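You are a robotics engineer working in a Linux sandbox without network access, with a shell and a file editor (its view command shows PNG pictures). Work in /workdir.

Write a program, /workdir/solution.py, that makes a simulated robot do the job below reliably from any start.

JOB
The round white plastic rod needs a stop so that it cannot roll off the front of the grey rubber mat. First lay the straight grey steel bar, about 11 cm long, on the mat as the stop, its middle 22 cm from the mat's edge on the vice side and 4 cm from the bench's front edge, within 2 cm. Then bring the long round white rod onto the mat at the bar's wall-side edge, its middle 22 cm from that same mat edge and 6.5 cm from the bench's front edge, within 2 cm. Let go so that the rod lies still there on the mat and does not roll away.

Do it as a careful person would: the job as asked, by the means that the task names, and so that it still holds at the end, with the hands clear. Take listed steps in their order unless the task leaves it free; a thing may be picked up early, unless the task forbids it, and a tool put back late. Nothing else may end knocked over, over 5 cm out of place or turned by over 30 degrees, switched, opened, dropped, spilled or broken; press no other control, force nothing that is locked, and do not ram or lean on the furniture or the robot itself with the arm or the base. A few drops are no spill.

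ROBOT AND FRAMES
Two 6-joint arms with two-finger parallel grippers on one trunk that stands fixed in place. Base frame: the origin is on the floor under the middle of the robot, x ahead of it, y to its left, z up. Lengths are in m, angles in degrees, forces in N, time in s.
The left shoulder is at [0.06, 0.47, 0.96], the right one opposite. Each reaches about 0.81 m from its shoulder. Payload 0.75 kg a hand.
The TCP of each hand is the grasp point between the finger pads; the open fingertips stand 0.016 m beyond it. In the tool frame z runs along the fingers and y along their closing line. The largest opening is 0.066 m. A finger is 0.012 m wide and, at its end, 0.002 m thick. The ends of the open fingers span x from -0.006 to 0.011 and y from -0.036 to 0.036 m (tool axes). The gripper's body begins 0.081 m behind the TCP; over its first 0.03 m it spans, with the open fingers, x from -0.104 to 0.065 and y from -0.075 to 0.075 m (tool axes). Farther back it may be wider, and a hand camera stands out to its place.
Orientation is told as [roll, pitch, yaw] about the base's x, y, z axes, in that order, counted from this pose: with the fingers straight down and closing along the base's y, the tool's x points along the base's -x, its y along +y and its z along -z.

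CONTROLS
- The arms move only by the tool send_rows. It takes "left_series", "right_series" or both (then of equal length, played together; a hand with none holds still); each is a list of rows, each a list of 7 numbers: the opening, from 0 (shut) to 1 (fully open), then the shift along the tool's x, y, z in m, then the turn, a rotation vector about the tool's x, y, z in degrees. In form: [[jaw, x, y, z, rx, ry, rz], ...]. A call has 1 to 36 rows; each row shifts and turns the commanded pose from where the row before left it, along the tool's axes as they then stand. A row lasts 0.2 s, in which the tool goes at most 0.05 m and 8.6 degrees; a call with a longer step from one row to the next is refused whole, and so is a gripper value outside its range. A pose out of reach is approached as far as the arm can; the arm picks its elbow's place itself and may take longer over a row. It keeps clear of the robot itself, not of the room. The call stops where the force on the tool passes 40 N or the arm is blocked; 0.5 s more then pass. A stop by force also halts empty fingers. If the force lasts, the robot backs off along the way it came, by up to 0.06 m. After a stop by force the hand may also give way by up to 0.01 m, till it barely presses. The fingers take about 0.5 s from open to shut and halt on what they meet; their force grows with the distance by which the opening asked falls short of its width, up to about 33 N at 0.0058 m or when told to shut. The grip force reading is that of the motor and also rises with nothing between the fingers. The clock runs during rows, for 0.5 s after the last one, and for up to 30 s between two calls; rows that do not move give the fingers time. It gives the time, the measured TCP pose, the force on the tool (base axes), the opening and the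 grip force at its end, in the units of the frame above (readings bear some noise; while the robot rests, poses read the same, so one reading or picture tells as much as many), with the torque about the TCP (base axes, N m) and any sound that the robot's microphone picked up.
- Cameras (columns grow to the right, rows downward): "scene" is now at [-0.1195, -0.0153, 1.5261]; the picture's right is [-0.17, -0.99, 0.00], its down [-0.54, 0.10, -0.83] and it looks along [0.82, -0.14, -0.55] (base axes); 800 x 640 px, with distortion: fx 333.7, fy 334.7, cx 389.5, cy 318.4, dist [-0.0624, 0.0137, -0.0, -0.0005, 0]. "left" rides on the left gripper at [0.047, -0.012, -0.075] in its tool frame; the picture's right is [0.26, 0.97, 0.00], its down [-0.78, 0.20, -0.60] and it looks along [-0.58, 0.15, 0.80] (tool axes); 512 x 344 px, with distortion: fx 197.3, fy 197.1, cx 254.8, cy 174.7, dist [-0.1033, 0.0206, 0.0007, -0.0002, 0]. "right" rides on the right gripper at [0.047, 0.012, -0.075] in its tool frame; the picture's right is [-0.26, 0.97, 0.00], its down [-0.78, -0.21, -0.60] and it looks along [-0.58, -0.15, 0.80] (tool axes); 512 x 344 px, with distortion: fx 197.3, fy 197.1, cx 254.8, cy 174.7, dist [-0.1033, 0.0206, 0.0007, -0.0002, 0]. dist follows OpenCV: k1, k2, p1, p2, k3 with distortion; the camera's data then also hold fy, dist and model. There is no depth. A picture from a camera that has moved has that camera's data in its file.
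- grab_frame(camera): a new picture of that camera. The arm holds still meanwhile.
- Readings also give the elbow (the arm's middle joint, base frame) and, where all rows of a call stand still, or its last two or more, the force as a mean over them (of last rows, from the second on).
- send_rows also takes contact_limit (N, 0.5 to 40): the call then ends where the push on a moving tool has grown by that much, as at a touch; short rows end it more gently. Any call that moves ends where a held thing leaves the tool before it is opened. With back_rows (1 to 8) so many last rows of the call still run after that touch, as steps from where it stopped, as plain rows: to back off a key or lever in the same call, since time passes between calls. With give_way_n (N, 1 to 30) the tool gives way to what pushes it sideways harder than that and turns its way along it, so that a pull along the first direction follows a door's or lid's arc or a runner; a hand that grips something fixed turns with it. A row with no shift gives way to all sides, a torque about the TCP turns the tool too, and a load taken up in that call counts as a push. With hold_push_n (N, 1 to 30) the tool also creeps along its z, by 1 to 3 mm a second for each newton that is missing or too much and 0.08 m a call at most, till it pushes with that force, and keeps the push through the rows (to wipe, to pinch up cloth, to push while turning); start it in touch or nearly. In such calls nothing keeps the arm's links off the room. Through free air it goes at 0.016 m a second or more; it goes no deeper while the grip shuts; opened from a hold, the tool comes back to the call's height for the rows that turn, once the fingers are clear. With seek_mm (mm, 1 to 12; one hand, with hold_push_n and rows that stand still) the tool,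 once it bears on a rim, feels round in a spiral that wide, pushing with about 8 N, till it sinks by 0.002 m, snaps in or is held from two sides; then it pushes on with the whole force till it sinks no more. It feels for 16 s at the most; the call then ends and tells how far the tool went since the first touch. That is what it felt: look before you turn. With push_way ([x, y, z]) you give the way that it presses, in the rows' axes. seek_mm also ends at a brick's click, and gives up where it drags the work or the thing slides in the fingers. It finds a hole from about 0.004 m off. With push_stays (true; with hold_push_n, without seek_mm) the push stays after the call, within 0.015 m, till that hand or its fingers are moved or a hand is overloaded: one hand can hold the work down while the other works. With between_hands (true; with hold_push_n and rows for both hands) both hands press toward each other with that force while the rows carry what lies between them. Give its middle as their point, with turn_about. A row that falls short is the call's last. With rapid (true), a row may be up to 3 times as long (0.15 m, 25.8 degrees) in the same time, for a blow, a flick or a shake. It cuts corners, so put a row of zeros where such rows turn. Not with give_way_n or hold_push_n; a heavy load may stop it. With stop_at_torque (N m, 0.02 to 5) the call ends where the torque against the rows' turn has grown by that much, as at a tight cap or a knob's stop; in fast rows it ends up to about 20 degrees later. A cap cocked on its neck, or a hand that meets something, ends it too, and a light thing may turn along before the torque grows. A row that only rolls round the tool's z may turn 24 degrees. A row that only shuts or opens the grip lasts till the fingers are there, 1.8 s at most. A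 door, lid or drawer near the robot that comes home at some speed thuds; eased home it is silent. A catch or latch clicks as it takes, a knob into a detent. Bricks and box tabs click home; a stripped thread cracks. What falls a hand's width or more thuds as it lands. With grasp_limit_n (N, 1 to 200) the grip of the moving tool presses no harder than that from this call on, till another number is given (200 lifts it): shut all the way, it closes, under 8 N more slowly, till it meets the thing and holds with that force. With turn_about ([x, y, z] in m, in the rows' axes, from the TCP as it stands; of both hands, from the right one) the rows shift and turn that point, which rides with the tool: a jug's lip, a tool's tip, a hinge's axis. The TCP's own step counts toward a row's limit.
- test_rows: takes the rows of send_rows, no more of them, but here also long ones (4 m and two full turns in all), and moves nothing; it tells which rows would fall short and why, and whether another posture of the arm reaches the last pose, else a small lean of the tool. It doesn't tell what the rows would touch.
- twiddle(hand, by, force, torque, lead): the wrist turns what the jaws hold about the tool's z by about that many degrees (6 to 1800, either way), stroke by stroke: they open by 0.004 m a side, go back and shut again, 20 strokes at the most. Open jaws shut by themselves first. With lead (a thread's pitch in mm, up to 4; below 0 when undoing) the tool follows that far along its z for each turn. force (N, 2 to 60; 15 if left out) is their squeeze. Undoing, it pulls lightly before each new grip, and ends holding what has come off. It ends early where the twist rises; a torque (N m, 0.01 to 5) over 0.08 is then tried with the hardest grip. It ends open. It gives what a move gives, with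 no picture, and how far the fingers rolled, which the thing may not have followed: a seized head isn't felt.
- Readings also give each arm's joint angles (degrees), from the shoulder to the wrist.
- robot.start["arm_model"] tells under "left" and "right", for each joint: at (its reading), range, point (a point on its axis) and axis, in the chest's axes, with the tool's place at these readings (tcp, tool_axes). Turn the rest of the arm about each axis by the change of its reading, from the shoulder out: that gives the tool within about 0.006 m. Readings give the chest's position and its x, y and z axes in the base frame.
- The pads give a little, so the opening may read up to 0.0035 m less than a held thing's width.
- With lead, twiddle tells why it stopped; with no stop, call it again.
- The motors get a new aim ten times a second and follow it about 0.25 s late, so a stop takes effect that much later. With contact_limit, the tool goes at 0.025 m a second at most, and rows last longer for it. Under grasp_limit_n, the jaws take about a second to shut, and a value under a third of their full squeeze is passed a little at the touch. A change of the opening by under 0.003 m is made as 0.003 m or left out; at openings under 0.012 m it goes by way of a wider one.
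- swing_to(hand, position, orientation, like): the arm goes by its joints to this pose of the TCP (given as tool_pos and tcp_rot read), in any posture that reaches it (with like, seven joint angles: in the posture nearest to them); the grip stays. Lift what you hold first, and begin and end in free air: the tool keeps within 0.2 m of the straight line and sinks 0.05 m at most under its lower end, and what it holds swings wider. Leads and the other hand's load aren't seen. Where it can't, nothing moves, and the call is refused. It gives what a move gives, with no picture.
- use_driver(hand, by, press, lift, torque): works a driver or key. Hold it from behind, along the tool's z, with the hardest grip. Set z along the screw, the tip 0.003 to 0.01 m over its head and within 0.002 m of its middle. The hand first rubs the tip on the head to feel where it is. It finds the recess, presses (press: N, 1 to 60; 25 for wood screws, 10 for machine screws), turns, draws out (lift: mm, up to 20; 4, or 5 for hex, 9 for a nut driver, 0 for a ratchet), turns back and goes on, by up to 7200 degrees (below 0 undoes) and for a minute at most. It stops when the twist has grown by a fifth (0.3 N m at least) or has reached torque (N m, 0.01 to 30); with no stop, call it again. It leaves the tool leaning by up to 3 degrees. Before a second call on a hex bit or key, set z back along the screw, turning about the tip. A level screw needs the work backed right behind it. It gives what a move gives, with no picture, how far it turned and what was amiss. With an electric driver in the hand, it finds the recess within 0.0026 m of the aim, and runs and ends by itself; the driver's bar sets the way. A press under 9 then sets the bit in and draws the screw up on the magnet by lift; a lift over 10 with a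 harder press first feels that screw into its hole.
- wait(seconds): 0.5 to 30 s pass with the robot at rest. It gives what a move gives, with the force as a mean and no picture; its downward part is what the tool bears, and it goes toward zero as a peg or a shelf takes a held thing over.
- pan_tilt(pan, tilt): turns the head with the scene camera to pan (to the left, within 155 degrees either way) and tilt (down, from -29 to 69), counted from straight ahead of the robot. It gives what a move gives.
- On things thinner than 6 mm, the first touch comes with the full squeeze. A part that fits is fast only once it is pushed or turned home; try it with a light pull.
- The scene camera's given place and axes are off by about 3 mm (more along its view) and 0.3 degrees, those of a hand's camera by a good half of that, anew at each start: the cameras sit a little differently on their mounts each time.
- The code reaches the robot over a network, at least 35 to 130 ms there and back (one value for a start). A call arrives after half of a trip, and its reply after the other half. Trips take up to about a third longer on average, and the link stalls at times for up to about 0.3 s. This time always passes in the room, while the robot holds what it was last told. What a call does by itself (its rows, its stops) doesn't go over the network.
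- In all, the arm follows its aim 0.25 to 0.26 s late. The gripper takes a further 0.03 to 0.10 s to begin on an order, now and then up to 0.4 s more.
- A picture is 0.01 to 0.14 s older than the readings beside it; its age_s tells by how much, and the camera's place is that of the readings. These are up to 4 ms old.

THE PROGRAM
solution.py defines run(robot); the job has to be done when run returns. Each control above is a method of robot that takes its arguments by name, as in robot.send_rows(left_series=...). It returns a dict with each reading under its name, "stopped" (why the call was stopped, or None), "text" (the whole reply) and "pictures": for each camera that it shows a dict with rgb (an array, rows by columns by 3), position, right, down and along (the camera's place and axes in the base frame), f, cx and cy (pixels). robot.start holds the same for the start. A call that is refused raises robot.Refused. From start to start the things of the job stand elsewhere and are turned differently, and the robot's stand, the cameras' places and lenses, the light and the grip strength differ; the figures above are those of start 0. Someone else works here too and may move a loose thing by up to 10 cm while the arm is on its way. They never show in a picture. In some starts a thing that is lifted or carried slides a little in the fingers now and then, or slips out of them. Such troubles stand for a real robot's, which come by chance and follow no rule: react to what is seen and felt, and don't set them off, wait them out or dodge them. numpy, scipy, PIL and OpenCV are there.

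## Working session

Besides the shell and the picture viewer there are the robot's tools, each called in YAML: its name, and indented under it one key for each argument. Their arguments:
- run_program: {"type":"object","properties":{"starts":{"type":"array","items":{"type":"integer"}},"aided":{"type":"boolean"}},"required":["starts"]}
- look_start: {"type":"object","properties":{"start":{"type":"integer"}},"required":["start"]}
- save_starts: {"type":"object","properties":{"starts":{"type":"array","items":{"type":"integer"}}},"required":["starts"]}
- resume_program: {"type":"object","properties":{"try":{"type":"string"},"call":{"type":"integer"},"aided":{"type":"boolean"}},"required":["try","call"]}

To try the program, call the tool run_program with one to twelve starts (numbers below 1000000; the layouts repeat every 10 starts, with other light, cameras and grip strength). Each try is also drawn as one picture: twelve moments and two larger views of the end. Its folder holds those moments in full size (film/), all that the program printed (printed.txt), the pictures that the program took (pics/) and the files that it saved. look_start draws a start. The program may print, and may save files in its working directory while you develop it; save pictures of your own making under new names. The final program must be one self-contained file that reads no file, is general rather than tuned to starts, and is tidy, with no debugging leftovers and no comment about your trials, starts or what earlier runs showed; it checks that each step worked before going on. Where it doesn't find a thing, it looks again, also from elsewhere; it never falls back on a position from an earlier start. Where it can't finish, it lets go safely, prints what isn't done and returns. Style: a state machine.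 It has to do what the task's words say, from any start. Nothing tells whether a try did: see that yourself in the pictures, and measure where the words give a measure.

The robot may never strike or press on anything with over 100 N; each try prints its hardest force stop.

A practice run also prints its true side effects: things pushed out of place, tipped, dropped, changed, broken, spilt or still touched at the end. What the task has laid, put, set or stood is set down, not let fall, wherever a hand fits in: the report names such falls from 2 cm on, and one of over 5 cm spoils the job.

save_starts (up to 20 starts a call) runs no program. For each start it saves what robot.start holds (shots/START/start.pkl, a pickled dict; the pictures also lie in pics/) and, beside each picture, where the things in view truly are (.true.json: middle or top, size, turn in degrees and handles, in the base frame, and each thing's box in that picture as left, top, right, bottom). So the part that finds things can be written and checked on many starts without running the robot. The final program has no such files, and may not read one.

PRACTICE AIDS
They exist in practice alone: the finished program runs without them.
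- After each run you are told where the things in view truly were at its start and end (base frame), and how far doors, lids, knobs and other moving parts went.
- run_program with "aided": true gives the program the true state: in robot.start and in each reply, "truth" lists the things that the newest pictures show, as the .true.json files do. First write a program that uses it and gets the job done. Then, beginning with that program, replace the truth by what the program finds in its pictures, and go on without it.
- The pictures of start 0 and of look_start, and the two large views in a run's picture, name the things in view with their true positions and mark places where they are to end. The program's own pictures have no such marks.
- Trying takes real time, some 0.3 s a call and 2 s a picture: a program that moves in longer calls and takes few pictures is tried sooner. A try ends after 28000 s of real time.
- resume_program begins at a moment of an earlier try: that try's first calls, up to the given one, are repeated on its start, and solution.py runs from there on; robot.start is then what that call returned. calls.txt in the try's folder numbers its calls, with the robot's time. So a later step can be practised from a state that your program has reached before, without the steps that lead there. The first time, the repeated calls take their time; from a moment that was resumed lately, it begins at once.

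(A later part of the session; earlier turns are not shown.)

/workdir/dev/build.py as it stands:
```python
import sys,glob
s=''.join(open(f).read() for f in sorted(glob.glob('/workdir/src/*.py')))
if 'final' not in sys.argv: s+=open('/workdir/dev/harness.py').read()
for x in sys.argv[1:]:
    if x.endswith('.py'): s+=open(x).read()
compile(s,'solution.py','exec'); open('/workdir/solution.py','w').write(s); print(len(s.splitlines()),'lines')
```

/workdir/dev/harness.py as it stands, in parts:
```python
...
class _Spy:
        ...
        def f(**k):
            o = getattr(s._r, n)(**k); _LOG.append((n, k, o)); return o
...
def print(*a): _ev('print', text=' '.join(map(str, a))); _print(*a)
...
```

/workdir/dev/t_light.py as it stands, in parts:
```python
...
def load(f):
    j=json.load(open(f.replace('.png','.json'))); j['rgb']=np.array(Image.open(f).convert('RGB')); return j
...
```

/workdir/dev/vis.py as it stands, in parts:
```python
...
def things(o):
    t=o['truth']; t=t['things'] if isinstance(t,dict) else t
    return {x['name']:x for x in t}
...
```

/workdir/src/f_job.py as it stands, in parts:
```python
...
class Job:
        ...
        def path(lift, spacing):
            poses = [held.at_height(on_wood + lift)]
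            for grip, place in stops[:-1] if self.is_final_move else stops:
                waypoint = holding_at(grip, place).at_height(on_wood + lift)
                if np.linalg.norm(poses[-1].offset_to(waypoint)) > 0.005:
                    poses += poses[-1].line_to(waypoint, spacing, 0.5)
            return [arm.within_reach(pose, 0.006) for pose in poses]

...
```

```bash
cd /workdir && for r in 108 148; do python dev/rep.py runs/035_start$r m 9 45 | cut -c1-190; done
```

```text
9   survey [ -2.0  -7.0] | bar [ 50.1 135.3] -90.1 s1.18 TRUE [ 50.0 132.0] z889.0 -90.0 | rod [ 22.5  94.8] -90.0 s1.74 TRUE [ 20.0  89.0] z884.0 -90.0
9 PLAN
9   >> steel bar left off 0.00 lean 26 tilt 6 -10 to [ 0.07  -0.025]
9 APPROACH
10     l free [ 39.7 140.7 230.5] err [  0.4   2.4   0.5  -0.0  -0.2   0.2] w66.0 Fz -10.5 
11     l free [ 45.5 144.6 108.9] err [ -3.4  -1.5   0.6   0.1   0.1  -0.1] w66.0 Fz 6.6 
12   fit bar 0.65 [ -2.9   0.7   4.0   4.2   0.6   0.3] at [ 47.3 125.4] -86.1  TRUE [ 50.0 132.0] z889.0 -90.0
14     l free [ 49.2 128.4  57.6] err [  0.7  -1.4  -0.7   0.2   0.1  -0.2] w32.0 Fz 5.8 
15   fit bar 0.69 [  0.9  -3.0   0.6   3.7   0.2   1.2] at [ 50.2 126.6] -85.5  TRUE [ 50.0 132.0] z889.0 -90.0
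16     l free [ 51.0 130.4  57.3] err [ -0.4  -0.6  -1.0   0.2   0.2  -0.4] w32.0 Fz -4.6 
17   fit bar 0.67 [  1.2  -0.4  -0.0   4.0   0.9   0.8] at [ 50.6 127.8] -85.5  TRUE [ 50.0 132.0] z889.0 -90.0
17 GRASP
18     l free [ 52.3 132.9  46.8] err [ -3.9   0.7  -3.5   0.3   0.4   0.0] w32.0 Fz 3.6 
19     l free [ 54.9 131.7  50.4] err [ -1.3  -0.5   0.1  -0.0  -0.1   0.1] w32.0 Fz -1.3 
20     l STEP [ 58.0 130.7  48.5] err [  1.8  -1.5   1.1  -0.2  -0.3   0.3] w32.0 Fz 1.4 
21     l STEP [ 55.3 132.9  41.5] err [ -0.9   0.7  -2.9   0.1   0.1   0.2] w32.0 Fz 6.2 
22     l STEP [ 54.7 133.8  36.3] err [ -1.5   1.6  -5.1   0.7   0.8  -0.1] w32.0 Fz -1.4 
23     l STEP [ 56.8 132.6  35.7] err [  0.6   0.4  -2.7   0.1   0.1   0.4] w32.0 Fz 4.6 
24     l STEP [ 56.5 132.2  35.5] err [  0.3   0.0   0.1  -0.1   0.3   0.3] w32.0 Fz 3.6 
25     l STEP [ 55.8 132.3  30.7] err [ -0.4   0.1  -1.7  -0.0   0.5   0.1] w32.0 Fz 6.4 
26     l STEP [ 55.7 133.4  27.3] err [ -0.5   1.2  -2.1   0.0   0.2   0.0] w32.0 Fz 5.7 
27     l STEP [ 56.9 133.9  25.4] err [  0.7   1.7  -1.0   0.2   0.1   0.3] w32.0 Fz 5.8 
28     l STEP [ 57.2 134.2  24.7] err [  1.0   2.0   1.3  -0.1   0.0   0.5] w31.7 Fz 11.0 
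29     l STEP [ 57.5 134.2  24.6] err [  1.3   2.0   4.2  -0.1  -0.1   0.6] w31.2 Fz 17.8 
31 CARRY
32     l free [ 57.3 135.4  50.2] err [  0.0   1.4  -1.8   0.5  -0.1  -0.5] w24.7 Fz -14.3 
33     l free [ 83.5 135.4  54.2] err [  1.1   1.4   2.2   0.1  -0.5  -0.0] w24.7 Fz -6.8 
34     l free [ 80.3  66.2  52.4] err [  1.1  -0.1   0.4   0.0  -0.4   0.0] w24.7 Fz -6.5 
35     l free [ 62.7  10.5  53.2] err [ -0.1   0.6   1.2   0.2  -0.1  -0.0] w24.7 Fz -5.8 
36     l free [ 70.8 -26.5  50.7] err [ -1.3  -0.5  -1.3   0.1   0.5  -0.1] w24.7 Fz -5.9 
36 SET_DOWN
37     l free [ 70.6 -26.7  51.1] err [ -1.5  -0.7  -0.5  -0.0   0.4  -0.1] w24.7 Fz -5.5 
38     l STEP [ 72.5 -26.3  51.4] err [  0.4  -0.3   3.3  -0.1   0.0   0.2] w24.7 Fz -3.8 
39     l STEP [ 72.5 -25.8  43.5] err [  0.4   0.2  -1.6   0.1  -0.0   0.4] w24.7 Fz 2.2 
40     l STEP [ 72.7 -26.2  41.5] err [  0.6  -0.2  -0.6  -0.0  -0.0   0.4] w24.7 Fz 1.2 
41     l STEP [ 72.1 -25.6  38.4] err [ -0.0   0.4  -0.7  -0.0  -0.0   0.3] w24.7 Fz 2.2 
42     l STEP [ 72.8 -26.7  37.1] err [  0.7  -0.7   1.0  -0.2  -0.2   0.3] w24.7 Fz 2.9 
43     l STEP [ 72.4 -26.0  32.4] err [  0.3  -0.0  -0.7  -0.2  -0.1   0.2] w24.7 Fz -0.1 
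44     l STEP [ 72.3 -25.9  32.4] err [  0.2   0.1   2.3  -0.2   0.0   0.2] w24.7 Fz 4.3 
45     l STEP [ 72.6 -26.2  32.3] err [  0.5  -0.2   5.2  -0.4   0.0   0.2] w24.7 Fz 7.5 
calls 54 time 86.9
9   survey [ -2.0  -4.0] | bar [ 49.6 137.9] -91.0 s1.18 TRUE [ 50.0 132.0] z889.0 -90.0 | rod [ 22.1  96.8] -89.8 s1.78 TRUE [ 20.0  89.0] z884.0 -90.0
9 PLAN
9   >> steel bar left off 0.00 lean 32 tilt 6 -10 to [ 0.034 -0.075]
9 APPROACH
10     l free [ 48.9 141.7 227.3] err [ -0.2   2.5  -2.7   0.5   0.1  -0.3] w66.0 Fz -8.1 
11     l free [ 46.7 150.9 105.2] err [ -1.8  -1.0  -2.8   0.2   0.3  -0.1] w66.0 Fz 6.7 
12   fit bar 0.67 [ -7.3  -2.0   5.2   5.1   0.4   0.4] at [ 49.5 126.6] -85.8  TRUE [ 50.0 132.0] z889.0 -90.0
14     l free [ 51.1 133.0  56.7] err [  0.6   1.0  -1.3   0.1   0.2  -0.0] w32.0 Fz 6.4 
15   fit bar 0.65 [  0.7  -2.2   0.6   4.1   0.1   0.0] at [ 51.6 127.4] -85.2  TRUE [ 50.0 132.0] z889.0 -90.0
16     l free [ 51.5 132.3  55.8] err [ -1.1  -0.6  -2.2   0.0   0.5   0.1] w32.0 Fz 4.3 
17   fit bar 0.63 [  1.3   0.1   0.0   4.6   0.5   1.1] at [ 51.4 128.8] -85.2  TRUE [ 50.0 132.0] z889.0 -90.0
17 GRASP
18     l free [ 56.7 133.3  50.5] err [ -0.2  -0.9   0.5  -0.2  -0.1  -0.2] w32.0 Fz 2.0 
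19     l STEP [ 57.1 133.6  47.3] err [  0.2  -0.6  -0.2   0.1   0.2   0.1] w32.0 Fz 6.9 
20     l STEP [ 57.0 133.7  46.3] err [  0.1  -0.5   1.8   0.2   0.3   0.1] w32.0 Fz 5.6 
21     l STEP [ 57.6 133.8  40.5] err [  0.7  -0.4  -1.0   0.2   0.2   0.3] w32.0 Fz 6.4 
22     l STEP [ 57.9 133.9  39.2] err [  1.0  -0.3   0.7   0.1   0.0   0.3] w32.0 Fz 5.2 
23     l STEP [ 57.7 133.8  36.1] err [  0.8  -0.4   0.6   0.1   0.0   0.2] w32.0 Fz 5.9 
24     l STEP [ 57.3 134.0  33.1] err [  0.4  -0.2   0.6   0.1  -0.0   0.1] w32.0 Fz 6.6 
25     l STEP [ 57.2 134.1  29.1] err [  0.3  -0.1  -0.4   0.1   0.0   0.1] w32.0 Fz 5.8 
26     l STEP [ 56.9 134.3  26.0] err [  0.0   0.1  -0.5   0.1  -0.0   0.1] w32.0 Fz 5.7 
27     l STEP [ 57.2 134.3  25.6] err [  0.3   0.1   2.1   0.0  -0.1   0.2] w31.6 Fz 9.9 
28     l STEP [ 57.8 134.3  25.6] err [  0.9   0.1   5.1  -0.3  -0.1   0.3] w31.1 Fz 15.8 
30 CARRY
31     l free [ 56.9 134.1  50.8] err [ -0.5   0.1  -2.2   0.3   0.4  -0.3] w24.8 Fz -15.2 
32     l free [ 84.6 133.2  54.0] err [  0.8  -0.8   1.0   0.0  -0.1  -0.4] w24.8 Fz -5.2 
33     l free [ 79.2  64.8  53.1] err [ -0.1  -0.3   0.1   0.4  -0.2  -0.1] w24.7 Fz -5.0 
34     l free [ 74.5  -3.3  54.7] err [ -0.2   0.5   1.7   0.2  -0.2   0.3] w24.7 Fz -7.1 
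35     l free [ 62.9 -39.2  50.5] err [ -1.0  -0.6  -2.5  -0.2   0.4  -0.2] w24.7 Fz -4.1 
36     l free [ 51.2 -70.7  54.5] err [  0.1   0.3   1.5  -0.3   0.1  -0.1] w24.7 Fz -1.8 
37     l free [ 38.0 -78.7  53.3] err [  0.6  -0.4   0.3  -0.3   0.3  -0.1] w24.7 Fz -4.6 
37 SET_DOWN
38     l free [ 38.2 -78.2  53.3] err [  0.8   0.1   0.6   0.2  -0.0   0.4] w24.7 Fz -11.7 
39     l STEP [ 35.2 -80.2  51.3] err [ -2.2  -1.9   1.0  -0.3   0.3  -0.1] w24.7 Fz -5.0 
40     l STEP [ 36.1 -79.3  49.0] err [ -1.3  -1.0   1.7  -0.2   0.2   0.0] w24.7 Fz 2.2 
41     l STEP [ 36.7 -79.3  47.6] err [ -0.7  -1.0   3.3  -0.3   0.0   0.2] w24.7 Fz 3.3 
42     l STEP [ 37.7 -78.5  44.1] err [  0.3  -0.2   2.8  -0.3   0.0   0.3] w24.7 Fz 3.1 
43     l STEP [ 38.8 -77.8  41.1] err [  1.4   0.5   2.8   0.1  -0.4   0.3] w24.7 Fz 2.0 
44     l STEP [ 38.2 -77.7  38.9] err [  0.8   0.6   3.6  -0.0  -0.0   0.2] w24.7 Fz 5.6 
45     l STEP [ 38.5 -78.1  38.6] err [  1.1   0.2   6.3  -0.1  -0.1   0.2] w24.7 Fz 5.0 
calls 54 time 88.0
```

```bash
cd /workdir && python - <<'EOF'
import pickle,sys,glob
sys.path.insert(0,'dev')
from vis import things
import numpy as np
for r in (108,148):
    L=pickle.load(open('runs/035_start%d/log.pkl'%r,'rb'))
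    for i in range(16,34):
        n,k,o=L[i]
        t=things(o).get('tarnished steel bar') if 'truth' in o else None
        print(i,n,list(o.get('pictures',{}).keys()), t and (t['centre'],t['yaw']), o.get('left_grip_width'))
print([f[5:] for f in sorted(glob.glob('runs/*')) if 'truth' in (lambda p:pickle.load(open(p,'rb'))[0][2] if glob.glob(p) else {})(f+'/log.pkl')])
EOF
```

```text
16 send_rows [] ([0.45, 0.152, 0.889], -90.0) 0.032
17 grab_frame ['left'] ([0.45, 0.152, 0.889], -90.0) None
18 send_rows [] ([0.45, 0.152, 0.889], -90.0) 0.032
19 send_rows [] ([0.45, 0.152, 0.889], -90.0) 0.032
20 send_rows [] ([0.45, 0.152, 0.889], -90.0) 0.032
21 send_rows [] ([0.45, 0.152, 0.889], -90.0) 0.032
22 send_rows [] ([0.45, 0.152, 0.889], -90.0) 0.032
23 send_rows [] ([0.45, 0.152, 0.889], -90.0) 0.032
24 send_rows [] ([0.45, 0.152, 0.889], -90.0) 0.032
25 send_rows [] ([0.45, 0.152, 0.889], -90.0) 0.032
26 send_rows [] ([0.45, 0.152, 0.889], -90.0) 0.032
27 send_rows [] ([0.45, 0.152, 0.889], -90.0) 0.032
28 send_rows [] ([0.45, 0.152, 0.889], -90.0) 0.0317
29 send_rows [] ([0.45, 0.152, 0.889], -90.0) 0.0312
30 send_rows [] ([0.451, 0.152, 0.889], -90.0) 0.0315
31 send_rows [] ([0.453, 0.152, 0.89], -89.0) 0.0247
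32 send_rows [] ([0.454, 0.154, 0.915], -90.0) 0.0247
33 send_rows [] ([0.48, 0.154, 0.919], -89.0) 0.0247
16 send_rows [] ([0.45, 0.152, 0.889], -90.0) 0.032
17 grab_frame ['left'] ([0.45, 0.152, 0.889], -90.0) None
18 send_rows [] ([0.45, 0.152, 0.889], -90.0) 0.032
19 send_rows [] ([0.45, 0.152, 0.889], -90.0) 0.032
20 send_rows [] ([0.45, 0.152, 0.889], -90.0) 0.032
21 send_rows [] ([0.45, 0.152, 0.889], -90.0) 0.032
22 send_rows [] ([0.45, 0.152, 0.889], -90.0) 0.032
23 send_rows [] ([0.45, 0.152, 0.889], -90.0) 0.032
24 send_rows [] ([0.45, 0.152, 0.889], -90.0) 0.032
25 send_rows [] ([0.45, 0.152, 0.889], -90.0) 0.032
26 send_rows [] ([0.45, 0.152, 0.889], -90.0) 0.032
27 send_rows [] ([0.45, 0.152, 0.889], -90.0) 0.0316
28 send_rows [] ([0.45, 0.152, 0.889], -90.0) 0.0311
29 send_rows [] ([0.45, 0.152, 0.889], -90.0) 0.0315
30 send_rows [] ([0.452, 0.152, 0.89], -90.0) 0.0248
31 send_rows [] ([0.452, 0.152, 0.914], -90.0) 0.0248
32 send_rows [] ([0.48, 0.151, 0.917], -89.0) 0.0248
33 send_rows [] ([0.475, 0.082, 0.916], -88.0) 0.0247
['002_start1', '003_start0', '003_start1', '003_start2', '003_start3', '003_start4', '003_start5', '003_start6', '003_start7', '003_start8', '003_start9', '004_start0', '004_start4', '004_start6', '004_start8', '004_start9', '005_start5', '006_start2', '006_start3', '007_start0', '007_start1', '007_start4', '009_start0', '009_start4', '009_start8', '010_start0', '010_start6', '010_start8', '010_start9', '011_start9', '012_start9', '015_start39', '016_start39', '017_start39', '035_start108', '035_start148']
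```

```bash
cd /workdir && python dev/build.py
```

```text
1574 lines
```

run_program:
  starts: [140,141,142,143,144,145,146,147,148,159]
  aided: true

```text
start 140: the program ran to its end; ended at 324 s after 209 calls; force stops 0; side effects: none; picture: runs/036_start140/film.png
truly, at the start (base frame, m): tarnished steel bar middle [0.451, 0.075, 0.889], turned -90.0 degrees; rubber bench mat top [0.425, -0.31, 0.888], turned -90.0 degrees; long white rod middle [0.376, 0.1, 0.884], turned -90.0 degrees; throttle safety catch middle [0.493, -0.187, 0.948], turned to -0.0 degrees (shut 0.0, open 65.0); throttle lever middle [0.501, -0.149, 0.942], turned to -0.0 degrees (shut 0.0, open 10.0); coupler locking sleeve middle [0.484, -0.226, 0.908], slid to -0.0 (shut 0.0, open 0.005); air hose coupler middle [0.48, -0.247, 0.908], turned -12.0 degrees; air die grinder middle [0.502, -0.143, 0.912], turned -12.0 degrees; lamp power switch middle [0.329, -0.15, 0.767], turned to 14.0 degrees (shut -14.0, open 14.0); medium buffing disc middle [0.672, 0.715, 0.885], turned -90.0 degrees; grinder spindle middle [0.531, -0.014, 0.909], turned to 0.0 degrees (shut 0.0, open 360.0); fine buffing disc middle [0.535, 0.007, 0.909], turned -12.0 degrees; aluminium workpiece middle [0.33, 0.285, 1.023], turned -90.0 degrees; fine buffing disc middle [0.722, 0.675, 0.885], turned -90.0 degrees; vice jaw middle [0.318, 0.288, 0.955], slid to -0.0004 (shut -0.036, open 0.07); coarse buffing disc middle [0.695, 0.825, 0.885], turned -90.0 degrees
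truly, at the end (base frame, m): tarnished steel bar middle [0.39, -0.252, 0.897], turned -91.0 degrees; rubber bench mat top [0.425, -0.31, 0.888], turned -90.0 degrees; long white rod middle [0.409, -0.257, 0.892], turned -89.0 degrees; aluminium workpiece middle [0.33, 0.285, 1.023], turned -90.0 degrees; vice jaw middle [0.318, 0.288, 0.955], slid to -0.0004 (shut -0.036, open 0.07); vice handle middle [0.224, 0.288, 0.933], turned to -39.4 degrees (shut 0.0, open 360.0); vice tommy bar middle [0.221, 0.33, 0.882], slid to -0.0 (shut 0.0, open 0.132); air hose coupler middle [0.48, -0.247, 0.908], turned -12.0 degrees; coupler locking sleeve middle [0.484, -0.226, 0.908], slid to -0.0 (shut 0.0, open 0.005); rubber bench mat middle [0.581, -0.394, 0.884], turned -91.0 degrees; throttle safety catch middle [0.493, -0.187, 0.948], turned to -0.0 degrees (shut 0.0, open 65.0); chalk jar lid middle [0.643, 0.321, 0.933], turned -90.0 degrees; throttle lever middle [0.501, -0.149, 0.942], turned to -0.0 degrees (shut 0.0, open 10.0)
truly, parts that move: throttle safety catch turns from 0 (shut) to 65 (open) degrees: -0 at the start, -0 to -0 on the way, -0 at the end; throttle lever turns from 0 (shut) to 10 (open) degrees: -0 at the start, -0 to -0 on the way, -0 at the end; coupler locking sleeve slides from 0 (shut) to 5 (open) mm: -0 at the start, -0 to -0 on the way, -0 at the end; lamp power switch turns from -14 (shut) to 14 (open) degrees: 14 at the start, 14 to 14 on the way, 14 at the end; grinder spindle turns from 0 (shut) to 360 (open) degrees: 0 at the start, 0 to 0 on the way, 0 at the end; vice jaw slides from -36 (shut) to 70 (open) mm: -0.4 at the start, -0.4 to -0.4 on the way, -0.4 at the end; vice handle turns from 0 (shut) to 360 (open) degrees: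 -39.4 at the start, -39.4 to -39.4 on the way, -39.4 at the end; vice tommy bar slides from 0 (shut) to 132 (open) mm: -0 at the start, -0 to -0 on the way, -0 at the end
Done: the bar lies on the mat as the stop, and the rod lies still at its wall side.

start 141: the program ran to its end; ended at 184 s after 129 calls; force stops 0; side effects: none; picture: runs/036_start141/film.png
truly, at the start (base frame, m): tarnished steel bar middle [0.423, 0.394, 0.889], turned -90.0 degrees; rubber bench mat top [0.375, 0.04, 0.888], turned -90.0 degrees; long white rod middle [0.323, 0.42, 0.884], turned -90.0 degrees; air hose coupler middle [0.43, 0.103, 0.908], turned -12.0 degrees; coupler locking sleeve middle [0.434, 0.124, 0.908], slid to -0.0 (shut 0.0, open 0.005); throttle safety catch middle [0.443, 0.163, 0.948], turned to -0.0 degrees (shut 0.0, open 65.0); aluminium workpiece middle [0.28, 0.635, 1.023], turned -90.0 degrees; throttle lever middle [0.451, 0.201, 0.942], turned to -0.0 degrees (shut 0.0, open 10.0); rag can lid middle [0.6, 0.539, 1.064], turned -90.0 degrees; fine buffing disc middle [0.485, 0.357, 0.909], turned -12.0 degrees; rubber bench mat middle [0.53, -0.045, 0.884], turned -91.0 degrees; grinder spindle middle [0.481, 0.336, 0.909], turned to 0.0 degrees (shut 0.0, open 360.0); vice jaw middle [0.269, 0.638, 0.955], slid to -0.0004 (shut -0.036, open 0.07); air die grinder middle [0.452, 0.206, 0.912], turned -12.0 degrees; stainless rag can middle [0.6, 0.539, 0.971], turned -90.0 degrees; lamp power switch middle [0.279, 0.2, 0.767], turned to 14.0 degrees (shut -14.0, open 14.0)
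truly, at the end (base frame, m): tarnished steel bar middle [0.344, 0.1, 0.897], turned -90.0 degrees; rubber bench mat top [0.375, 0.04, 0.888], turned -90.0 degrees; long white rod middle [0.365, 0.099, 0.892], turned -91.0 degrees; aluminium workpiece middle [0.28, 0.635, 1.023], turned -90.0 degrees; vice jaw middle [0.269, 0.638, 0.955], slid to -0.0004 (shut -0.036, open 0.07); vice handle middle [0.174, 0.638, 0.933], turned to -39.4 degrees (shut 0.0, open 360.0); fine buffing disc middle [0.485, 0.357, 0.909], turned -12.0 degrees; grinder spindle middle [0.481, 0.336, 0.909], turned to 0.0 degrees (shut 0.0, open 360.0); rag can lid middle [0.6, 0.539, 1.064], turned -90.0 degrees; vice tommy bar middle [0.172, 0.68, 0.882], slid to -0.0 (shut 0.0, open 0.132); stainless rag can middle [0.6, 0.539, 0.971], turned -90.0 degrees; throttle lever middle [0.451, 0.201, 0.942], turned to -0.0 degrees (shut 0.0, open 10.0); air die grinder middle [0.452, 0.206, 0.912], turned -12.0 degrees; air hose middle [0.586, -0.411, 0.905]; throttle safety catch middle [0.443, 0.163, 0.948], turned to -0.0 degrees (shut 0.0, open 65.0); steel bushing middle [0.575, 0.338, 0.888], turned -90.0 degrees
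truly, parts that move: coupler locking sleeve slides from 0 (shut) to 5 (open) mm: -0 at the start, -0 to -0 on the way, -0 at the end; throttle safety catch turns from 0 (shut) to 65 (open) degrees: -0 at the start, -0 to -0 on the way, -0 at the end; throttle lever turns from 0 (shut) to 10 (open) degrees: -0 at the start, -0 to -0 on the way, -0 at the end; grinder spindle turns from 0 (shut) to 360 (open) degrees: 0 at the start, 0 to 0 on the way, 0 at the end; vice jaw slides from -36 (shut) to 70 (open) mm: -0.4 at the start, -0.4 to -0.4 on the way, -0.4 at the end; lamp power switch turns from -14 (shut) to 14 (open) degrees: 14 at the start, 14 to 14 on the way, 14 at the end; vice handle turns from 0 (shut) to 360 (open) degrees: -39.4 at the start, -39.4 to -39.4 on the way, -39.4 at the end; vice tommy bar slides from 0 (shut) to 132 (open) mm: -0 at the start, -0 to -0 on the way, -0 at the end
Done: the bar lies on the mat as the stop, and the rod lies still at its wall side.

start 142: the program ran to its end; ended at 183 s after 131 calls; force stops 0; side effects: none; picture: runs/036_start142/film.png
truly, at the start (base frame, m): tarnished steel bar middle [0.46, 0.351, 0.889], turned -90.0 degrees; rubber bench mat top [0.425, -0.01, 0.888], turned -90.0 degrees; long white rod middle [0.386, 0.403, 0.884], turned -90.0 degrees; air hose middle [0.636, -0.461, 0.905]; aluminium workpiece middle [0.33, 0.585, 1.023], turned -90.0 degrees; red shop rag middle [0.667, -0.575, 0.891], its own corners [[0.568, -0.574, 0.882], [0.614, -0.6, 0.881], [0.766, -0.657, 0.883], [0.724, -0.462, 0.881]], 52% lying open; vice jaw middle [0.318, 0.588, 0.955], slid to -0.0004 (shut -0.036, open 0.07); vice handle middle [0.224, 0.588, 0.933], turned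 to -39.4 degrees (shut 0.0, open 360.0); throttle lever middle [0.501, 0.151, 0.942], turned to -0.0 degrees (shut 0.0, open 10.0); grinder spindle middle [0.531, 0.286, 0.909], turned to 0.0 degrees (shut 0.0, open 360.0); fine buffing disc middle [0.535, 0.307, 0.909], turned -12.0 degrees; air die grinder middle [0.502, 0.157, 0.912], turned -12.0 degrees; vice tommy bar middle [0.221, 0.63, 0.882], slid to -0.0 (shut 0.0, open 0.132); coupler locking sleeve middle [0.484, 0.074, 0.908], slid to -0.0 (shut 0.0, open 0.005); rag can lid middle [0.65, 0.49, 1.064], turned -90.0 degrees; rubber bench mat middle [0.581, -0.094, 0.884], turned -91.0 degrees
truly, at the end (base frame, m): tarnished steel bar middle [0.396, 0.048, 0.897], turned -89.0 degrees; rubber bench mat top [0.425, -0.01, 0.888], turned -90.0 degrees; long white rod middle [0.416, 0.044, 0.892], turned -89.0 degrees; aluminium workpiece middle [0.33, 0.585, 1.023], turned -90.0 degrees; vice jaw middle [0.318, 0.588, 0.955], slid to -0.0004 (shut -0.036, open 0.07); vice handle middle [0.224, 0.588, 0.933], turned to -39.4 degrees (shut 0.0, open 360.0); vice tommy bar middle [0.221, 0.63, 0.882], slid to -0.0 (shut 0.0, open 0.132); rag can lid middle [0.65, 0.49, 1.064], turned -90.0 degrees; fine buffing disc middle [0.535, 0.307, 0.909], turned -12.0 degrees; grinder spindle middle [0.531, 0.286, 0.909], turned to 0.0 degrees (shut 0.0, open 360.0); stainless rag can middle [0.65, 0.49, 0.971], turned -90.0 degrees; air hose middle [0.636, -0.461, 0.905]; throttle lever middle [0.501, 0.151, 0.942], turned to -0.0 degrees (shut 0.0, open 10.0); air die grinder middle [0.502, 0.157, 0.912], turned -12.0 degrees; chalk jar lid middle [0.643, 0.621, 0.933], turned -90.0 degrees
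truly, parts that move: vice jaw slides from -36 (shut) to 70 (open) mm: -0.4 at the start, -0.4 to -0.4 on the way, -0.4 at the end; vice handle turns from 0 (shut) to 360 (open) degrees: -39.4 at the start, -39.4 to -39.4 on the way, -39.4 at the end; throttle lever turns from 0 (shut) to 10 (open) degrees: -0 at the start, -0 to -0 on the way, -0 at the end; grinder spindle turns from 0 (shut) to 360 (open) degrees: 0 at the start, 0 to 0 on the way, 0 at the end; vice tommy bar slides from 0 (shut) to 132 (open) mm: -0 at the start, -0 to -0 on the way, -0 at the end; coupler locking sleeve slides from 0 (shut) to 5 (open) mm: -0 at the start, -0 to -0 on the way, -0 at the end; throttle safety catch turns from 0 (shut) to 65 (open) degrees: -0 at the start, -0 to -0 on the way, -0 at the end; lamp power switch turns from -14 (shut) to 14 (open) degrees: 14 at the start, 14 to 14 on the way, 14 at the end
Done: the bar lies on the mat as the stop, and the rod lies still at its wall side.

start 143: the program ran to its end; ended at 290 s after 205 calls; force stops 0; side effects: none; picture: runs/036_start143/film.png
truly, at the start (base frame, m): tarnished steel bar middle [0.402, 0.396, 0.889], turned -90.0 degrees; rubber bench mat top [0.375, 0.04, 0.888], turned -90.0 degrees; long white rod middle [0.319, 0.405, 0.884], turned -90.0 degrees; air hose middle [0.586, -0.411, 0.905]; aluminium workpiece middle [0.28, 0.635, 1.023], turned -90.0 degrees; red shop rag middle [0.617, -0.525, 0.891], its own corners [[0.518, -0.524, 0.882], [0.564, -0.55, 0.881], [0.716, -0.607, 0.883], [0.674, -0.412, 0.881]], 52% lying open; vice jaw middle [0.268, 0.638, 0.955], slid to -0.0004 (shut -0.036, open 0.07); fine buffing disc middle [0.485, 0.357, 0.909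], turned -12.0 degrees; grinder spindle middle [0.481, 0.336, 0.909], turned to 0.0 degrees (shut 0.0, open 360.0); throttle lever middle [0.451, 0.201, 0.942], turned to -0.0 degrees (shut 0.0, open 10.0); vice handle middle [0.174, 0.638, 0.933], turned to -39.4 degrees (shut 0.0, open 360.0); air die grinder middle [0.452, 0.207, 0.912], turned -12.0 degrees; rag can lid middle [0.599, 0.54, 1.064], turned -90.0 degrees; steel bushing middle [0.575, 0.338, 0.888], turned -90.0 degrees; coupler locking sleeve middle [0.434, 0.124, 0.908], slid to -0.0 (shut 0.0, open 0.005); stainless rag can middle [0.599, 0.54, 0.971], turned -90.0 degrees
truly, at the end (base frame, m): tarnished steel bar middle [0.346, 0.098, 0.897], turned -89.0 degrees; rubber bench mat top [0.375, 0.04, 0.888], turned -90.0 degrees; long white rod middle [0.37, 0.097, 0.892], turned -88.0 degrees; aluminium workpiece middle [0.28, 0.635, 1.023], turned -90.0 degrees; vice jaw middle [0.268, 0.638, 0.955], slid to -0.0004 (shut -0.036, open 0.07); vice handle middle [0.174, 0.638, 0.933], turned to -39.4 degrees (shut 0.0, open 360.0); fine buffing disc middle [0.485, 0.357, 0.909], turned -12.0 degrees; grinder spindle middle [0.481, 0.336, 0.909], turned to 0.0 degrees (shut 0.0, open 360.0); rag can lid middle [0.599, 0.54, 1.064], turned -90.0 degrees; vice tommy bar middle [0.171, 0.68, 0.882], slid to -0.0 (shut 0.0, open 0.132); throttle lever middle [0.451, 0.201, 0.942], turned to -0.0 degrees (shut 0.0, open 10.0); stainless rag can middle [0.599, 0.54, 0.971], turned -90.0 degrees; air die grinder middle [0.452, 0.207, 0.912], turned -12.0 degrees; air hose middle [0.586, -0.411, 0.905]; throttle safety catch middle [0.443, 0.163, 0.948], turned to -0.0 degrees (shut 0.0, open 65.0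); steel bushing middle [0.575, 0.338, 0.888], turned -90.0 degrees
truly, parts that move: vice jaw slides from -36 (shut) to 70 (open) mm: -0.4 at the start, -0.4 to -0.4 on the way, -0.4 at the end; grinder spindle turns from 0 (shut) to 360 (open) degrees: 0 at the start, 0 to 0 on the way, 0 at the end; throttle lever turns from 0 (shut) to 10 (open) degrees: -0 at the start, -0 to -0 on the way, -0 at the end; vice handle turns from 0 (shut) to 360 (open) degrees: -39.4 at the start, -39.4 to -39.4 on the way, -39.4 at the end; coupler locking sleeve slides from 0 (shut) to 5 (open) mm: -0 at the start, -0 to -0 on the way, -0 at the end; vice tommy bar slides from 0 (shut) to 132 (open) mm: -0 at the start, -0 to -0 on the way, -0 at the end; throttle safety catch turns from 0 (shut) to 65 (open) degrees: -0 at the start, -0 to -0 on the way, -0 at the end; lamp power switch turns from -14 (shut) to 14 (open) degrees: 14 at the start, 14 to 14 on the way, 14 at the end
CARRY: the left arm was stopped: stopped in row 5 (left hand): the held thing left the tool; the commanded pose is now the measured one
Done: the bar lies on the mat as the stop, and the rod lies still at its wall side.

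start 144: the program ran to its end; ended at 329 s after 217 calls; force stops 0; side effects: none; picture: runs/036_start144/film.png
truly, at the start (base frame, m): tarnished steel bar middle [0.526, 0.238, 0.889], turned -90.0 degrees; rubber bench mat top [0.475, -0.16, 0.888], turned -90.0 degrees; long white rod middle [0.433, 0.232, 0.884], turned -90.0 degrees; aluminium workpiece middle [0.38, 0.435, 1.023], turned -90.0 degrees; vice jaw middle [0.369, 0.437, 0.955], slid to -0.0004 (shut -0.036, open 0.07); vice handle middle [0.274, 0.438, 0.933], turned to -39.4 degrees (shut 0.0, open 360.0); fine buffing disc middle [0.585, 0.157, 0.909], turned -12.0 degrees; grinder spindle middle [0.581, 0.136, 0.909], turned to 0.0 degrees (shut 0.0, open 360.0); rag can lid middle [0.7, 0.339, 1.064], turned -90.0 degrees; vice tommy bar middle [0.272, 0.48, 0.882], slid to -0.0 (shut 0.0, open 0.132); stainless rag can middle [0.7, 0.339, 0.971], turned -90.0 degrees; throttle safety catch middle [0.543, -0.037, 0.948], turned to -0.0 degrees (shut 0.0, open 65.0); air hose coupler middle [0.53, -0.097, 0.908], turned -12.0 degrees; coupler locking sleeve middle [0.534, -0.076, 0.908], slid to -0.0 (shut 0.0, open 0.005); throttle lever middle [0.551, 0.001, 0.942], turned to -0.0 degrees (shut 0.0, open 10.0); air die grinder middle [0.552, 0.006, 0.912], turned -12.0 degrees
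truly, at the end (base frame, m): tarnished steel bar middle [0.443, -0.101, 0.897], turned -91.0 degrees; rubber bench mat top [0.475, -0.16, 0.888], turned -90.0 degrees; long white rod middle [0.466, -0.101, 0.892], turned -92.0 degrees; aluminium workpiece middle [0.38, 0.435, 1.023], turned -90.0 degrees; vice jaw middle [0.369, 0.437, 0.955], slid to -0.0004 (shut -0.036, open 0.07); vice handle middle [0.274, 0.438, 0.933], turned to -39.4 degrees (shut 0.0, open 360.0); vice tommy bar middle [0.272, 0.48, 0.882], slid to -0.0 (shut 0.0, open 0.132); rag can lid middle [0.7, 0.339, 1.064], turned -90.0 degrees
truly, parts that move: vice jaw slides from -36 (shut) to 70 (open) mm: -0.4 at the start, -0.4 to -0.4 on the way, -0.4 at the end; vice handle turns from 0 (shut) to 360 (open) degrees: -39.4 at the start, -39.4 to -39.4 on the way, -39.4 at the end; grinder spindle turns from 0 (shut) to 360 (open) degrees: 0 at the start, 0 to 0 on the way, 0 at the end; vice tommy bar slides from 0 (shut) to 132 (open) mm: -0 at the start, -0 to -0 on the way, -0 at the end; throttle safety catch turns from 0 (shut) to 65 (open) degrees: -0 at the start, -0 to -0 on the way, -0 at the end; coupler locking sleeve slides from 0 (shut) to 5 (open) mm: -0 at the start, -0 to -0 on the way, -0 at the end; throttle lever turns from 0 (shut) to 10 (open) degrees: -0 at the start, -0 to -0 on the way, -0 at the end; lamp power switch turns from -14 (shut) to 14 (open) degrees: 14 at the start, 14 to 14 on the way, 14 at the end
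Done: the bar lies on the mat as the stop, and the rod lies still at its wall side.

start 145: the program ran to its end; ended at 245 s after 158 calls; force stops 0; side effects: none; picture: runs/036_start145/film.png
truly, at the start (base frame, m): tarnished steel bar middle [0.48, 0.384, 0.889], turned -90.0 degrees; rubber bench mat top [0.425, -0.01, 0.888], turned -90.0 degrees; long white rod middle [0.369, 0.405, 0.884], turned -90.0 degrees; aluminium workpiece middle [0.33, 0.585, 1.023], turned -90.0 degrees; vice jaw middle [0.318, 0.588, 0.955], slid to -0.0004 (shut -0.036, open 0.07); vice handle middle [0.224, 0.588, 0.933], turned to -39.4 degrees (shut 0.0, open 360.0); air hose middle [0.636, -0.461, 0.905]; fine buffing disc middle [0.535, 0.307, 0.909], turned -12.0 degrees; grinder spindle middle [0.531, 0.286, 0.909], turned to 0.0 degrees (shut 0.0, open 360.0); vice tommy bar middle [0.221, 0.63, 0.882], slid to -0.0 (shut 0.0, open 0.132); red shop rag middle [0.667, -0.575, 0.891], its own corners [[0.568, -0.574, 0.882], [0.614, -0.6, 0.881], [0.766, -0.657, 0.883], [0.724, -0.462, 0.881]], 52% lying open; throttle lever middle [0.501, 0.151, 0.942], turned to -0.0 degrees (shut 0.0, open 10.0); air die grinder middle [0.502, 0.157, 0.912], turned -12.0 degrees; rag can lid middle [0.65, 0.49, 1.064], turned -90.0 degrees; stainless rag can middle [0.65, 0.49, 0.971], turned -90.0 degrees; steel bushing middle [0.625, 0.288, 0.888], turned -90.0 degrees
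truly, at the end (base frame, m): tarnished steel bar middle [0.395, 0.048, 0.897], turned -89.0 degrees; rubber bench mat top [0.425, -0.01, 0.888], turned -90.0 degrees; long white rod middle [0.413, 0.052, 0.892], turned -90.0 degrees; aluminium workpiece middle [0.33, 0.585, 1.023], turned -90.0 degrees; vice jaw middle [0.318, 0.588, 0.955], slid to -0.0004 (shut -0.036, open 0.07); vice handle middle [0.224, 0.588, 0.933], turned to -39.4 degrees (shut 0.0, open 360.0); vice tommy bar middle [0.221, 0.63, 0.882], slid to -0.0 (shut 0.0, open 0.132); rag can lid middle [0.65, 0.49, 1.064], turned -90.0 degrees; fine buffing disc middle [0.535, 0.307, 0.909], turned -12.0 degrees; grinder spindle middle [0.531, 0.286, 0.909], turned to 0.0 degrees (shut 0.0, open 360.0); stainless rag can middle [0.65, 0.49, 0.971], turned -90.0 degrees; air hose middle [0.636, -0.461, 0.905]; throttle lever middle [0.501, 0.151, 0.942], turned to -0.0 degrees (shut 0.0, open 10.0); chalk jar lid middle [0.643, 0.621, 0.933], turned -90.0 degrees; air die grinder middle [0.502, 0.157, 0.912], turned -12.0 degrees
truly, parts that move: vice jaw slides from -36 (shut) to 70 (open) mm: -0.4 at the start, -0.4 to -0.4 on the way, -0.4 at the end; vice handle turns from 0 (shut) to 360 (open) degrees: -39.4 at the start, -39.4 to -39.4 on the way, -39.4 at the end; grinder spindle turns from 0 (shut) to 360 (open) degrees: 0 at the start, 0 to 0 on the way, 0 at the end; vice tommy bar slides from 0 (shut) to 132 (open) mm: -0 at the start, -0 to -0 on the way, -0 at the end; throttle lever turns from 0 (shut) to 10 (open) degrees: -0 at the start, -0 to -0 on the way, -0 at the end; throttle safety catch turns from 0 (shut) to 65 (open) degrees: -0 at the start, -0 to -0 on the way, -0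 at the end; lamp power switch turns from -14 (shut) to 14 (open) degrees: 14 at the start, 14 to 14 on the way, 14 at the end; coupler locking sleeve slides from 0 (shut) to 5 (open) mm: -0 at the start, -0 to -0 on the way, -0 at the end
GRASP: the white rod is not in the fingers
Done: the bar lies on the mat as the stop, and the rod lies still at its wall side.

start 146: the program ran to its end; ended at 320 s after 217 calls; force stops 0; side effects: none; picture: runs/036_start146/film.png
truly, at the start (base frame, m): tarnished steel bar middle [0.51, 0.093, 0.889], turned -90.0 degrees; rubber bench mat top [0.475, -0.26, 0.888], turned -90.0 degrees; long white rod middle [0.445, 0.113, 0.884], turned -90.0 degrees; aluminium workpiece middle [0.38, 0.335, 1.023], turned -90.0 degrees; vice jaw middle [0.368, 0.338, 0.955], slid to -0.0004 (shut -0.036, open 0.07); vice handle middle [0.274, 0.338, 0.933], turned to -39.4 degrees (shut 0.0, open 360.0); vice tommy bar middle [0.271, 0.38, 0.882], slid to -0.0 (shut 0.0, open 0.132); throttle safety catch middle [0.543, -0.137, 0.948], turned to -0.0 degrees (shut 0.0, open 65.0); air hose coupler middle [0.53, -0.197, 0.908], turned -12.0 degrees; coupler locking sleeve middle [0.534, -0.176, 0.908], slid to -0.0 (shut 0.0, open 0.005); throttle lever middle [0.551, -0.099, 0.942], turned to -0.0 degrees (shut 0.0, open 10.0); air die grinder middle [0.552, -0.093, 0.912], turned -12.0 degrees; lamp power switch middle [0.379, -0.1, 0.767], turned to 14.0 degrees (shut -14.0, open 14.0); fine buffing disc middle [0.585, 0.057, 0.909], turned -12.0 degrees; rag can lid middle [0.7, 0.24, 1.064], turned -90.0 degrees; grinder spindle middle [0.581, 0.036, 0.909], turned to 0.0 degrees (shut 0.0, open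 360.0)
truly, at the end (base frame, m): tarnished steel bar middle [0.447, -0.205, 0.897], turned -91.0 degrees; rubber bench mat top [0.475, -0.26, 0.888], turned -90.0 degrees; long white rod middle [0.47, -0.199, 0.892], turned -92.0 degrees; aluminium workpiece middle [0.38, 0.335, 1.023], turned -90.0 degrees; vice jaw middle [0.368, 0.338, 0.955], slid to -0.0004 (shut -0.036, open 0.07); vice handle middle [0.274, 0.338, 0.933], turned to -39.4 degrees (shut 0.0, open 360.0); vice tommy bar middle [0.271, 0.38, 0.882], slid to -0.0 (shut 0.0, open 0.132); air hose coupler middle [0.53, -0.197, 0.908], turned -12.0 degrees
truly, parts that move: vice jaw slides from -36 (shut) to 70 (open) mm: -0.4 at the start, -0.4 to -0.4 on the way, -0.4 at the end; vice handle turns from 0 (shut) to 360 (open) degrees: -39.4 at the start, -39.4 to -39.4 on the way, -39.4 at the end; vice tommy bar slides from 0 (shut) to 132 (open) mm: -0 at the start, -0 to -0 on the way, -0 at the end; throttle safety catch turns from 0 (shut) to 65 (open) degrees: -0 at the start, -0 to -0 on the way, -0 at the end; coupler locking sleeve slides from 0 (shut) to 5 (open) mm: -0 at the start, -0 to -0 on the way, -0 at the end; throttle lever turns from 0 (shut) to 10 (open) degrees: -0 at the start, -0 to -0 on the way, -0 at the end; lamp power switch turns from -14 (shut) to 14 (open) degrees: 14 at the start, 14 to 14 on the way, 14 at the end; grinder spindle turns from 0 (shut) to 360 (open) degrees: 0 at the start, 0 to 0 on the way, 0 at the end
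Done: the bar lies on the mat as the stop, and the rod lies still at its wall side.

start 147: the program ran to its end; ended at 198 s after 133 calls; force stops 0; side effects: none; picture: runs/036_start147/film.png
truly, at the start (base frame, m): tarnished steel bar middle [0.351, 0.471, 0.889], turned -90.0 degrees; rubber bench mat top [0.325, 0.04, 0.888], turned -90.0 degrees; long white rod middle [0.281, 0.452, 0.884], turned -90.0 degrees; air hose middle [0.536, -0.411, 0.905]; fine buffing disc middle [0.435, 0.357, 0.909], turned -12.0 degrees; red shop rag middle [0.567, -0.525, 0.891], its own corners [[0.468, -0.524, 0.882], [0.514, -0.55, 0.881], [0.666, -0.607, 0.883], [0.624, -0.412, 0.881]], 52% lying open; grinder spindle middle [0.431, 0.336, 0.909], turned to 0.0 degrees (shut 0.0, open 360.0); aluminium workpiece middle [0.23, 0.635, 1.023], turned -90.0 degrees; rag can lid middle [0.549, 0.54, 1.064], turned -90.0 degrees; throttle lever middle [0.401, 0.201, 0.942], turned to -0.0 degrees (shut 0.0, open 10.0); vice jaw middle [0.218, 0.638, 0.955], slid to -0.0004 (shut -0.036, open 0.07); air die grinder middle [0.402, 0.207, 0.912], turned -12.0 degrees; stainless rag can middle [0.549, 0.54, 0.971], turned -90.0 degrees; throttle safety catch middle [0.393, 0.163, 0.948], turned to -0.0 degrees (shut 0.0, open 65.0); steel bushing middle [0.525, 0.338, 0.888], turned -90.0 degrees; drilled steel strap middle [0.571, 0.383, 0.881], turned -129.0 degrees
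truly, at the end (base frame, m): tarnished steel bar middle [0.29, 0.1, 0.897], turned -89.0 degrees; rubber bench mat top [0.325, 0.04, 0.888], turned -90.0 degrees; long white rod middle [0.313, 0.097, 0.892], turned -89.0 degrees; aluminium workpiece middle [0.23, 0.635, 1.023], turned -90.0 degrees; vice jaw middle [0.218, 0.638, 0.955], slid to -0.0004 (shut -0.036, open 0.07); rag can lid middle [0.549, 0.54, 1.064], turned -90.0 degrees; fine buffing disc middle [0.435, 0.357, 0.909], turned -12.0 degrees; grinder spindle middle [0.431, 0.336, 0.909], turned to 0.0 degrees (shut 0.0, open 360.0); vice handle middle [0.124, 0.638, 0.933], turned to -39.4 degrees (shut 0.0, open 360.0); stainless rag can middle [0.549, 0.54, 0.971], turned -90.0 degrees; air hose middle [0.536, -0.411, 0.905]; throttle lever middle [0.401, 0.201, 0.942], turned to -0.0 degrees (shut 0.0, open 10.0); air die grinder middle [0.402, 0.207, 0.912], turned -12.0 degrees; vice tommy bar middle [0.121, 0.68, 0.882], slid to -0.0 (shut 0.0, open 0.132); steel bushing middle [0.525, 0.338, 0.888], turned -90.0 degrees; throttle safety catch middle [0.393, 0.163, 0.948], turned to -0.0 degrees (shut 0.0, open 65.0)
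truly, parts that move: grinder spindle turns from 0 (shut) to 360 (open) degrees: 0 at the start, 0 to 0 on the way, 0 at the end; throttle lever turns from 0 (shut) to 10 (open) degrees: -0 at the start, -0 to -0 on the way, -0 at the end; vice jaw slides from -36 (shut) to 70 (open) mm: -0.4 at the start, -0.4 to -0.4 on the way, -0.4 at the end; throttle safety catch turns from 0 (shut) to 65 (open) degrees: -0 at the start, -0 to -0 on the way, -0 at the end; vice handle turns from 0 (shut) to 360 (open) degrees: -39.4 at the start, -39.4 to -39.4 on the way, -39.4 at the end; vice tommy bar slides from 0 (shut) to 132 (open) mm: -0 at the start, -0 to -0 on the way, -0 at the end; coupler locking sleeve slides from 0 (shut) to 5 (open) mm: -0 at the start, -0 to -0 on the way, -0 at the end; lamp power switch turns from -14 (shut) to 14 (open) degrees: 14 at the start, 14 to 14 on the way, 14 at the end
Done: the bar lies on the mat as the stop, and the rod lies still at its wall side.

start 148: the program ran to its end; ended at 429 s after 276 calls; force stops 0; side effects: none; picture: runs/036_start148/film.png
truly, at the start (base frame, m): tarnished steel bar middle [0.45, 0.152, 0.889], turned -90.0 degrees; rubber bench mat top [0.475, -0.26, 0.888], turned -90.0 degrees; long white rod middle [0.42, 0.109, 0.884], turned -90.0 degrees; aluminium workpiece middle [0.38, 0.335, 1.023], turned -90.0 degrees; vice jaw middle [0.368, 0.338, 0.955], slid to -0.0004 (shut -0.036, open 0.07); vice handle middle [0.274, 0.338, 0.933], turned to -39.4 degrees (shut 0.0, open 360.0); throttle safety catch middle [0.543, -0.137, 0.948], turned to -0.0 degrees (shut 0.0, open 65.0); air hose coupler middle [0.53, -0.197, 0.908], turned -12.0 degrees; vice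 tommy bar middle [0.271, 0.38, 0.882], slid to -0.0 (shut 0.0, open 0.132); coupler locking sleeve middle [0.534, -0.176, 0.908], slid to -0.0 (shut 0.0, open 0.005); throttle lever middle [0.551, -0.099, 0.942], turned to -0.0 degrees (shut 0.0, open 10.0); fine buffing disc middle [0.585, 0.057, 0.909], turned -12.0 degrees; grinder spindle middle [0.581, 0.036, 0.909], turned to 0.0 degrees (shut 0.0, open 360.0); air die grinder middle [0.552, -0.093, 0.912], turned -12.0 degrees; lamp power switch middle [0.379, -0.1, 0.767], turned to 14.0 degrees (shut -14.0, open 14.0); rag can lid middle [0.7, 0.24, 1.064], turned -90.0 degrees
truly, at the end (base frame, m): tarnished steel bar middle [0.443, -0.204, 0.897], turned -91.0 degrees; rubber bench mat top [0.475, -0.26, 0.888], turned -90.0 degrees; long white rod middle [0.466, -0.199, 0.892], turned -92.0 degrees; aluminium workpiece middle [0.38, 0.335, 1.023], turned -90.0 degrees; vice jaw middle [0.368, 0.338, 0.955], slid to -0.0004 (shut -0.036, open 0.07); vice handle middle [0.274, 0.338, 0.933], turned to -39.4 degrees (shut 0.0, open 360.0); vice tommy bar middle [0.271, 0.38, 0.882], slid to -0.0 (shut 0.0, open 0.132); air hose coupler middle [0.53, -0.197, 0.908], turned -12.0 degrees
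truly, parts that move: vice jaw slides from -36 (shut) to 70 (open) mm: -0.4 at the start, -0.4 to -0.4 on the way, -0.4 at the end; vice handle turns from 0 (shut) to 360 (open) degrees: -39.4 at the start, -39.4 to -39.4 on the way, -39.4 at the end; throttle safety catch turns from 0 (shut) to 65 (open) degrees: -0 at the start, -0 to -0 on the way, -0 at the end; vice tommy bar slides from 0 (shut) to 132 (open) mm: -0 at the start, -0 to -0 on the way, -0 at the end; coupler locking sleeve slides from 0 (shut) to 5 (open) mm: -0 at the start, -0 to -0 on the way, -0 at the end; throttle lever turns from 0 (shut) to 10 (open) degrees: -0 at the start, -0 to -0 on the way, -0 at the end; grinder spindle turns from 0 (shut) to 360 (open) degrees: 0 at the start, 0 to 0 on the way, 0 at the end; lamp power switch turns from -14 (shut) to 14 (open) degrees: 14 at the start, 14 to 14 on the way, 14 at the end
CARRY: the left arm was stopped: stopped in row 5 (left hand): the held thing left the tool; the commanded pose is now the measured one
CARRY: the right arm was stopped: stopped in row 4 (right hand): the held thing left the tool; the commanded pose is now the measured one
Done: the bar lies on the mat as the stop, and the rod lies still at its wall side.

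start 159: the program ran to its end; ended at 217 s after 144 calls; force stops 0; side effects: none; picture: runs/036_start159/film.png
truly, at the start (base frame, m): tarnished steel bar middle [0.528, 0.048, 0.889], turned -90.0 degrees; rubber bench mat top [0.475, -0.36, 0.888], turned -90.0 degrees; long white rod middle [0.447, 0.036, 0.884], turned -90.0 degrees; aluminium workpiece middle [0.38, 0.237, 1.024], turned -91.0 degrees; vice jaw middle [0.368, 0.237, 0.955], slid to -0.0004 (shut -0.036, open 0.07); vice handle middle [0.274, 0.238, 0.933], turned to -35.7 degrees (shut 0.0, open 360.0); vice tommy bar middle [0.271, 0.276, 0.879], slid to -0.0 (shut 0.0, open 0.132); throttle safety catch middle [0.543, -0.237, 0.948], turned to -0.0 degrees (shut 0.0, open 65.0); throttle lever middle [0.551, -0.199, 0.942], turned to -0.0 degrees (shut 0.0, open 10.0); air hose coupler middle [0.53, -0.297, 0.908], turned -12.0 degrees; coupler locking sleeve middle [0.534, -0.276, 0.908], slid to -0.0 (shut 0.0, open 0.005); air die grinder middle [0.552, -0.194, 0.912], turned -12.0 degrees; lamp power switch middle [0.379, -0.2, 0.767], turned to 14.0 degrees (shut -14.0, open 14.0); rag can lid middle [0.7, 0.139, 1.064], turned -90.0 degrees; grinder spindle middle [0.581, -0.064, 0.909], turned to 0.0 degrees (shut 0.0, open 360.0); fine buffing disc middle [0.585, -0.043, 0.909], turned -12.0 degrees
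truly, at the end (base frame, m): tarnished steel bar middle [0.446, -0.302, 0.897], turned -90.0 degrees; rubber bench mat top [0.475, -0.36, 0.888], turned -90.0 degrees; long white rod middle [0.471, -0.303, 0.892], turned -90.0 degrees; aluminium workpiece middle [0.38, 0.237, 1.024], turned -91.0 degrees; vice jaw middle [0.368, 0.237, 0.955], slid to -0.0004 (shut -0.036, open 0.07); vice handle middle [0.274, 0.238, 0.933], turned to -35.5 degrees (shut 0.0, open 360.0); vice tommy bar middle [0.271, 0.276, 0.879], slid to -0.0 (shut 0.0, open 0.132); air hose coupler middle [0.53, -0.297, 0.908], turned -12.0 degrees; coupler locking sleeve middle [0.534, -0.276, 0.908], slid to -0.0 (shut 0.0, open 0.005); throttle safety catch middle [0.543, -0.237, 0.948], turned to -0.0 degrees (shut 0.0, open 65.0); throttle lever middle [0.551, -0.199, 0.942], turned to -0.0 degrees (shut 0.0, open 10.0); rubber bench mat middle [0.63, -0.445, 0.884], turned -91.0 degrees
truly, parts that move: vice jaw slides from -36 (shut) to 70 (open) mm: -0.4 at the start, -0.4 to -0.4 on the way, -0.4 at the end; vice handle turns from 0 (shut) to 360 (open) degrees: -35.7 at the start, -35.7 to -35.5 on the way, -35.5 at the end; vice tommy bar slides from 0 (shut) to 132 (open) mm: -0 at the start, -0 to -0 on the way, -0 at the end; throttle safety catch turns from 0 (shut) to 65 (open) degrees: -0 at the start, -0 to -0 on the way, -0 at the end; throttle lever turns from 0 (shut) to 10 (open) degrees: -0 at the start, -0 to -0 on the way, -0 at the end; coupler locking sleeve slides from 0 (shut) to 5 (open) mm: -0 at the start, -0 to -0 on the way, -0 at the end; lamp power switch turns from -14 (shut) to 14 (open) degrees: 14 at the start, 14 to 14 on the way, 14 at the end;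 grinder spindle turns from 0 (shut) to 360 (open) degrees: 0 at the start, 0 to 0 on the way, 0 at the end
APPROACH: the hand's camera does not find the steel bar where it was
Done: the bar lies on the mat as the stop, and the rod lies still at its wall side.
```

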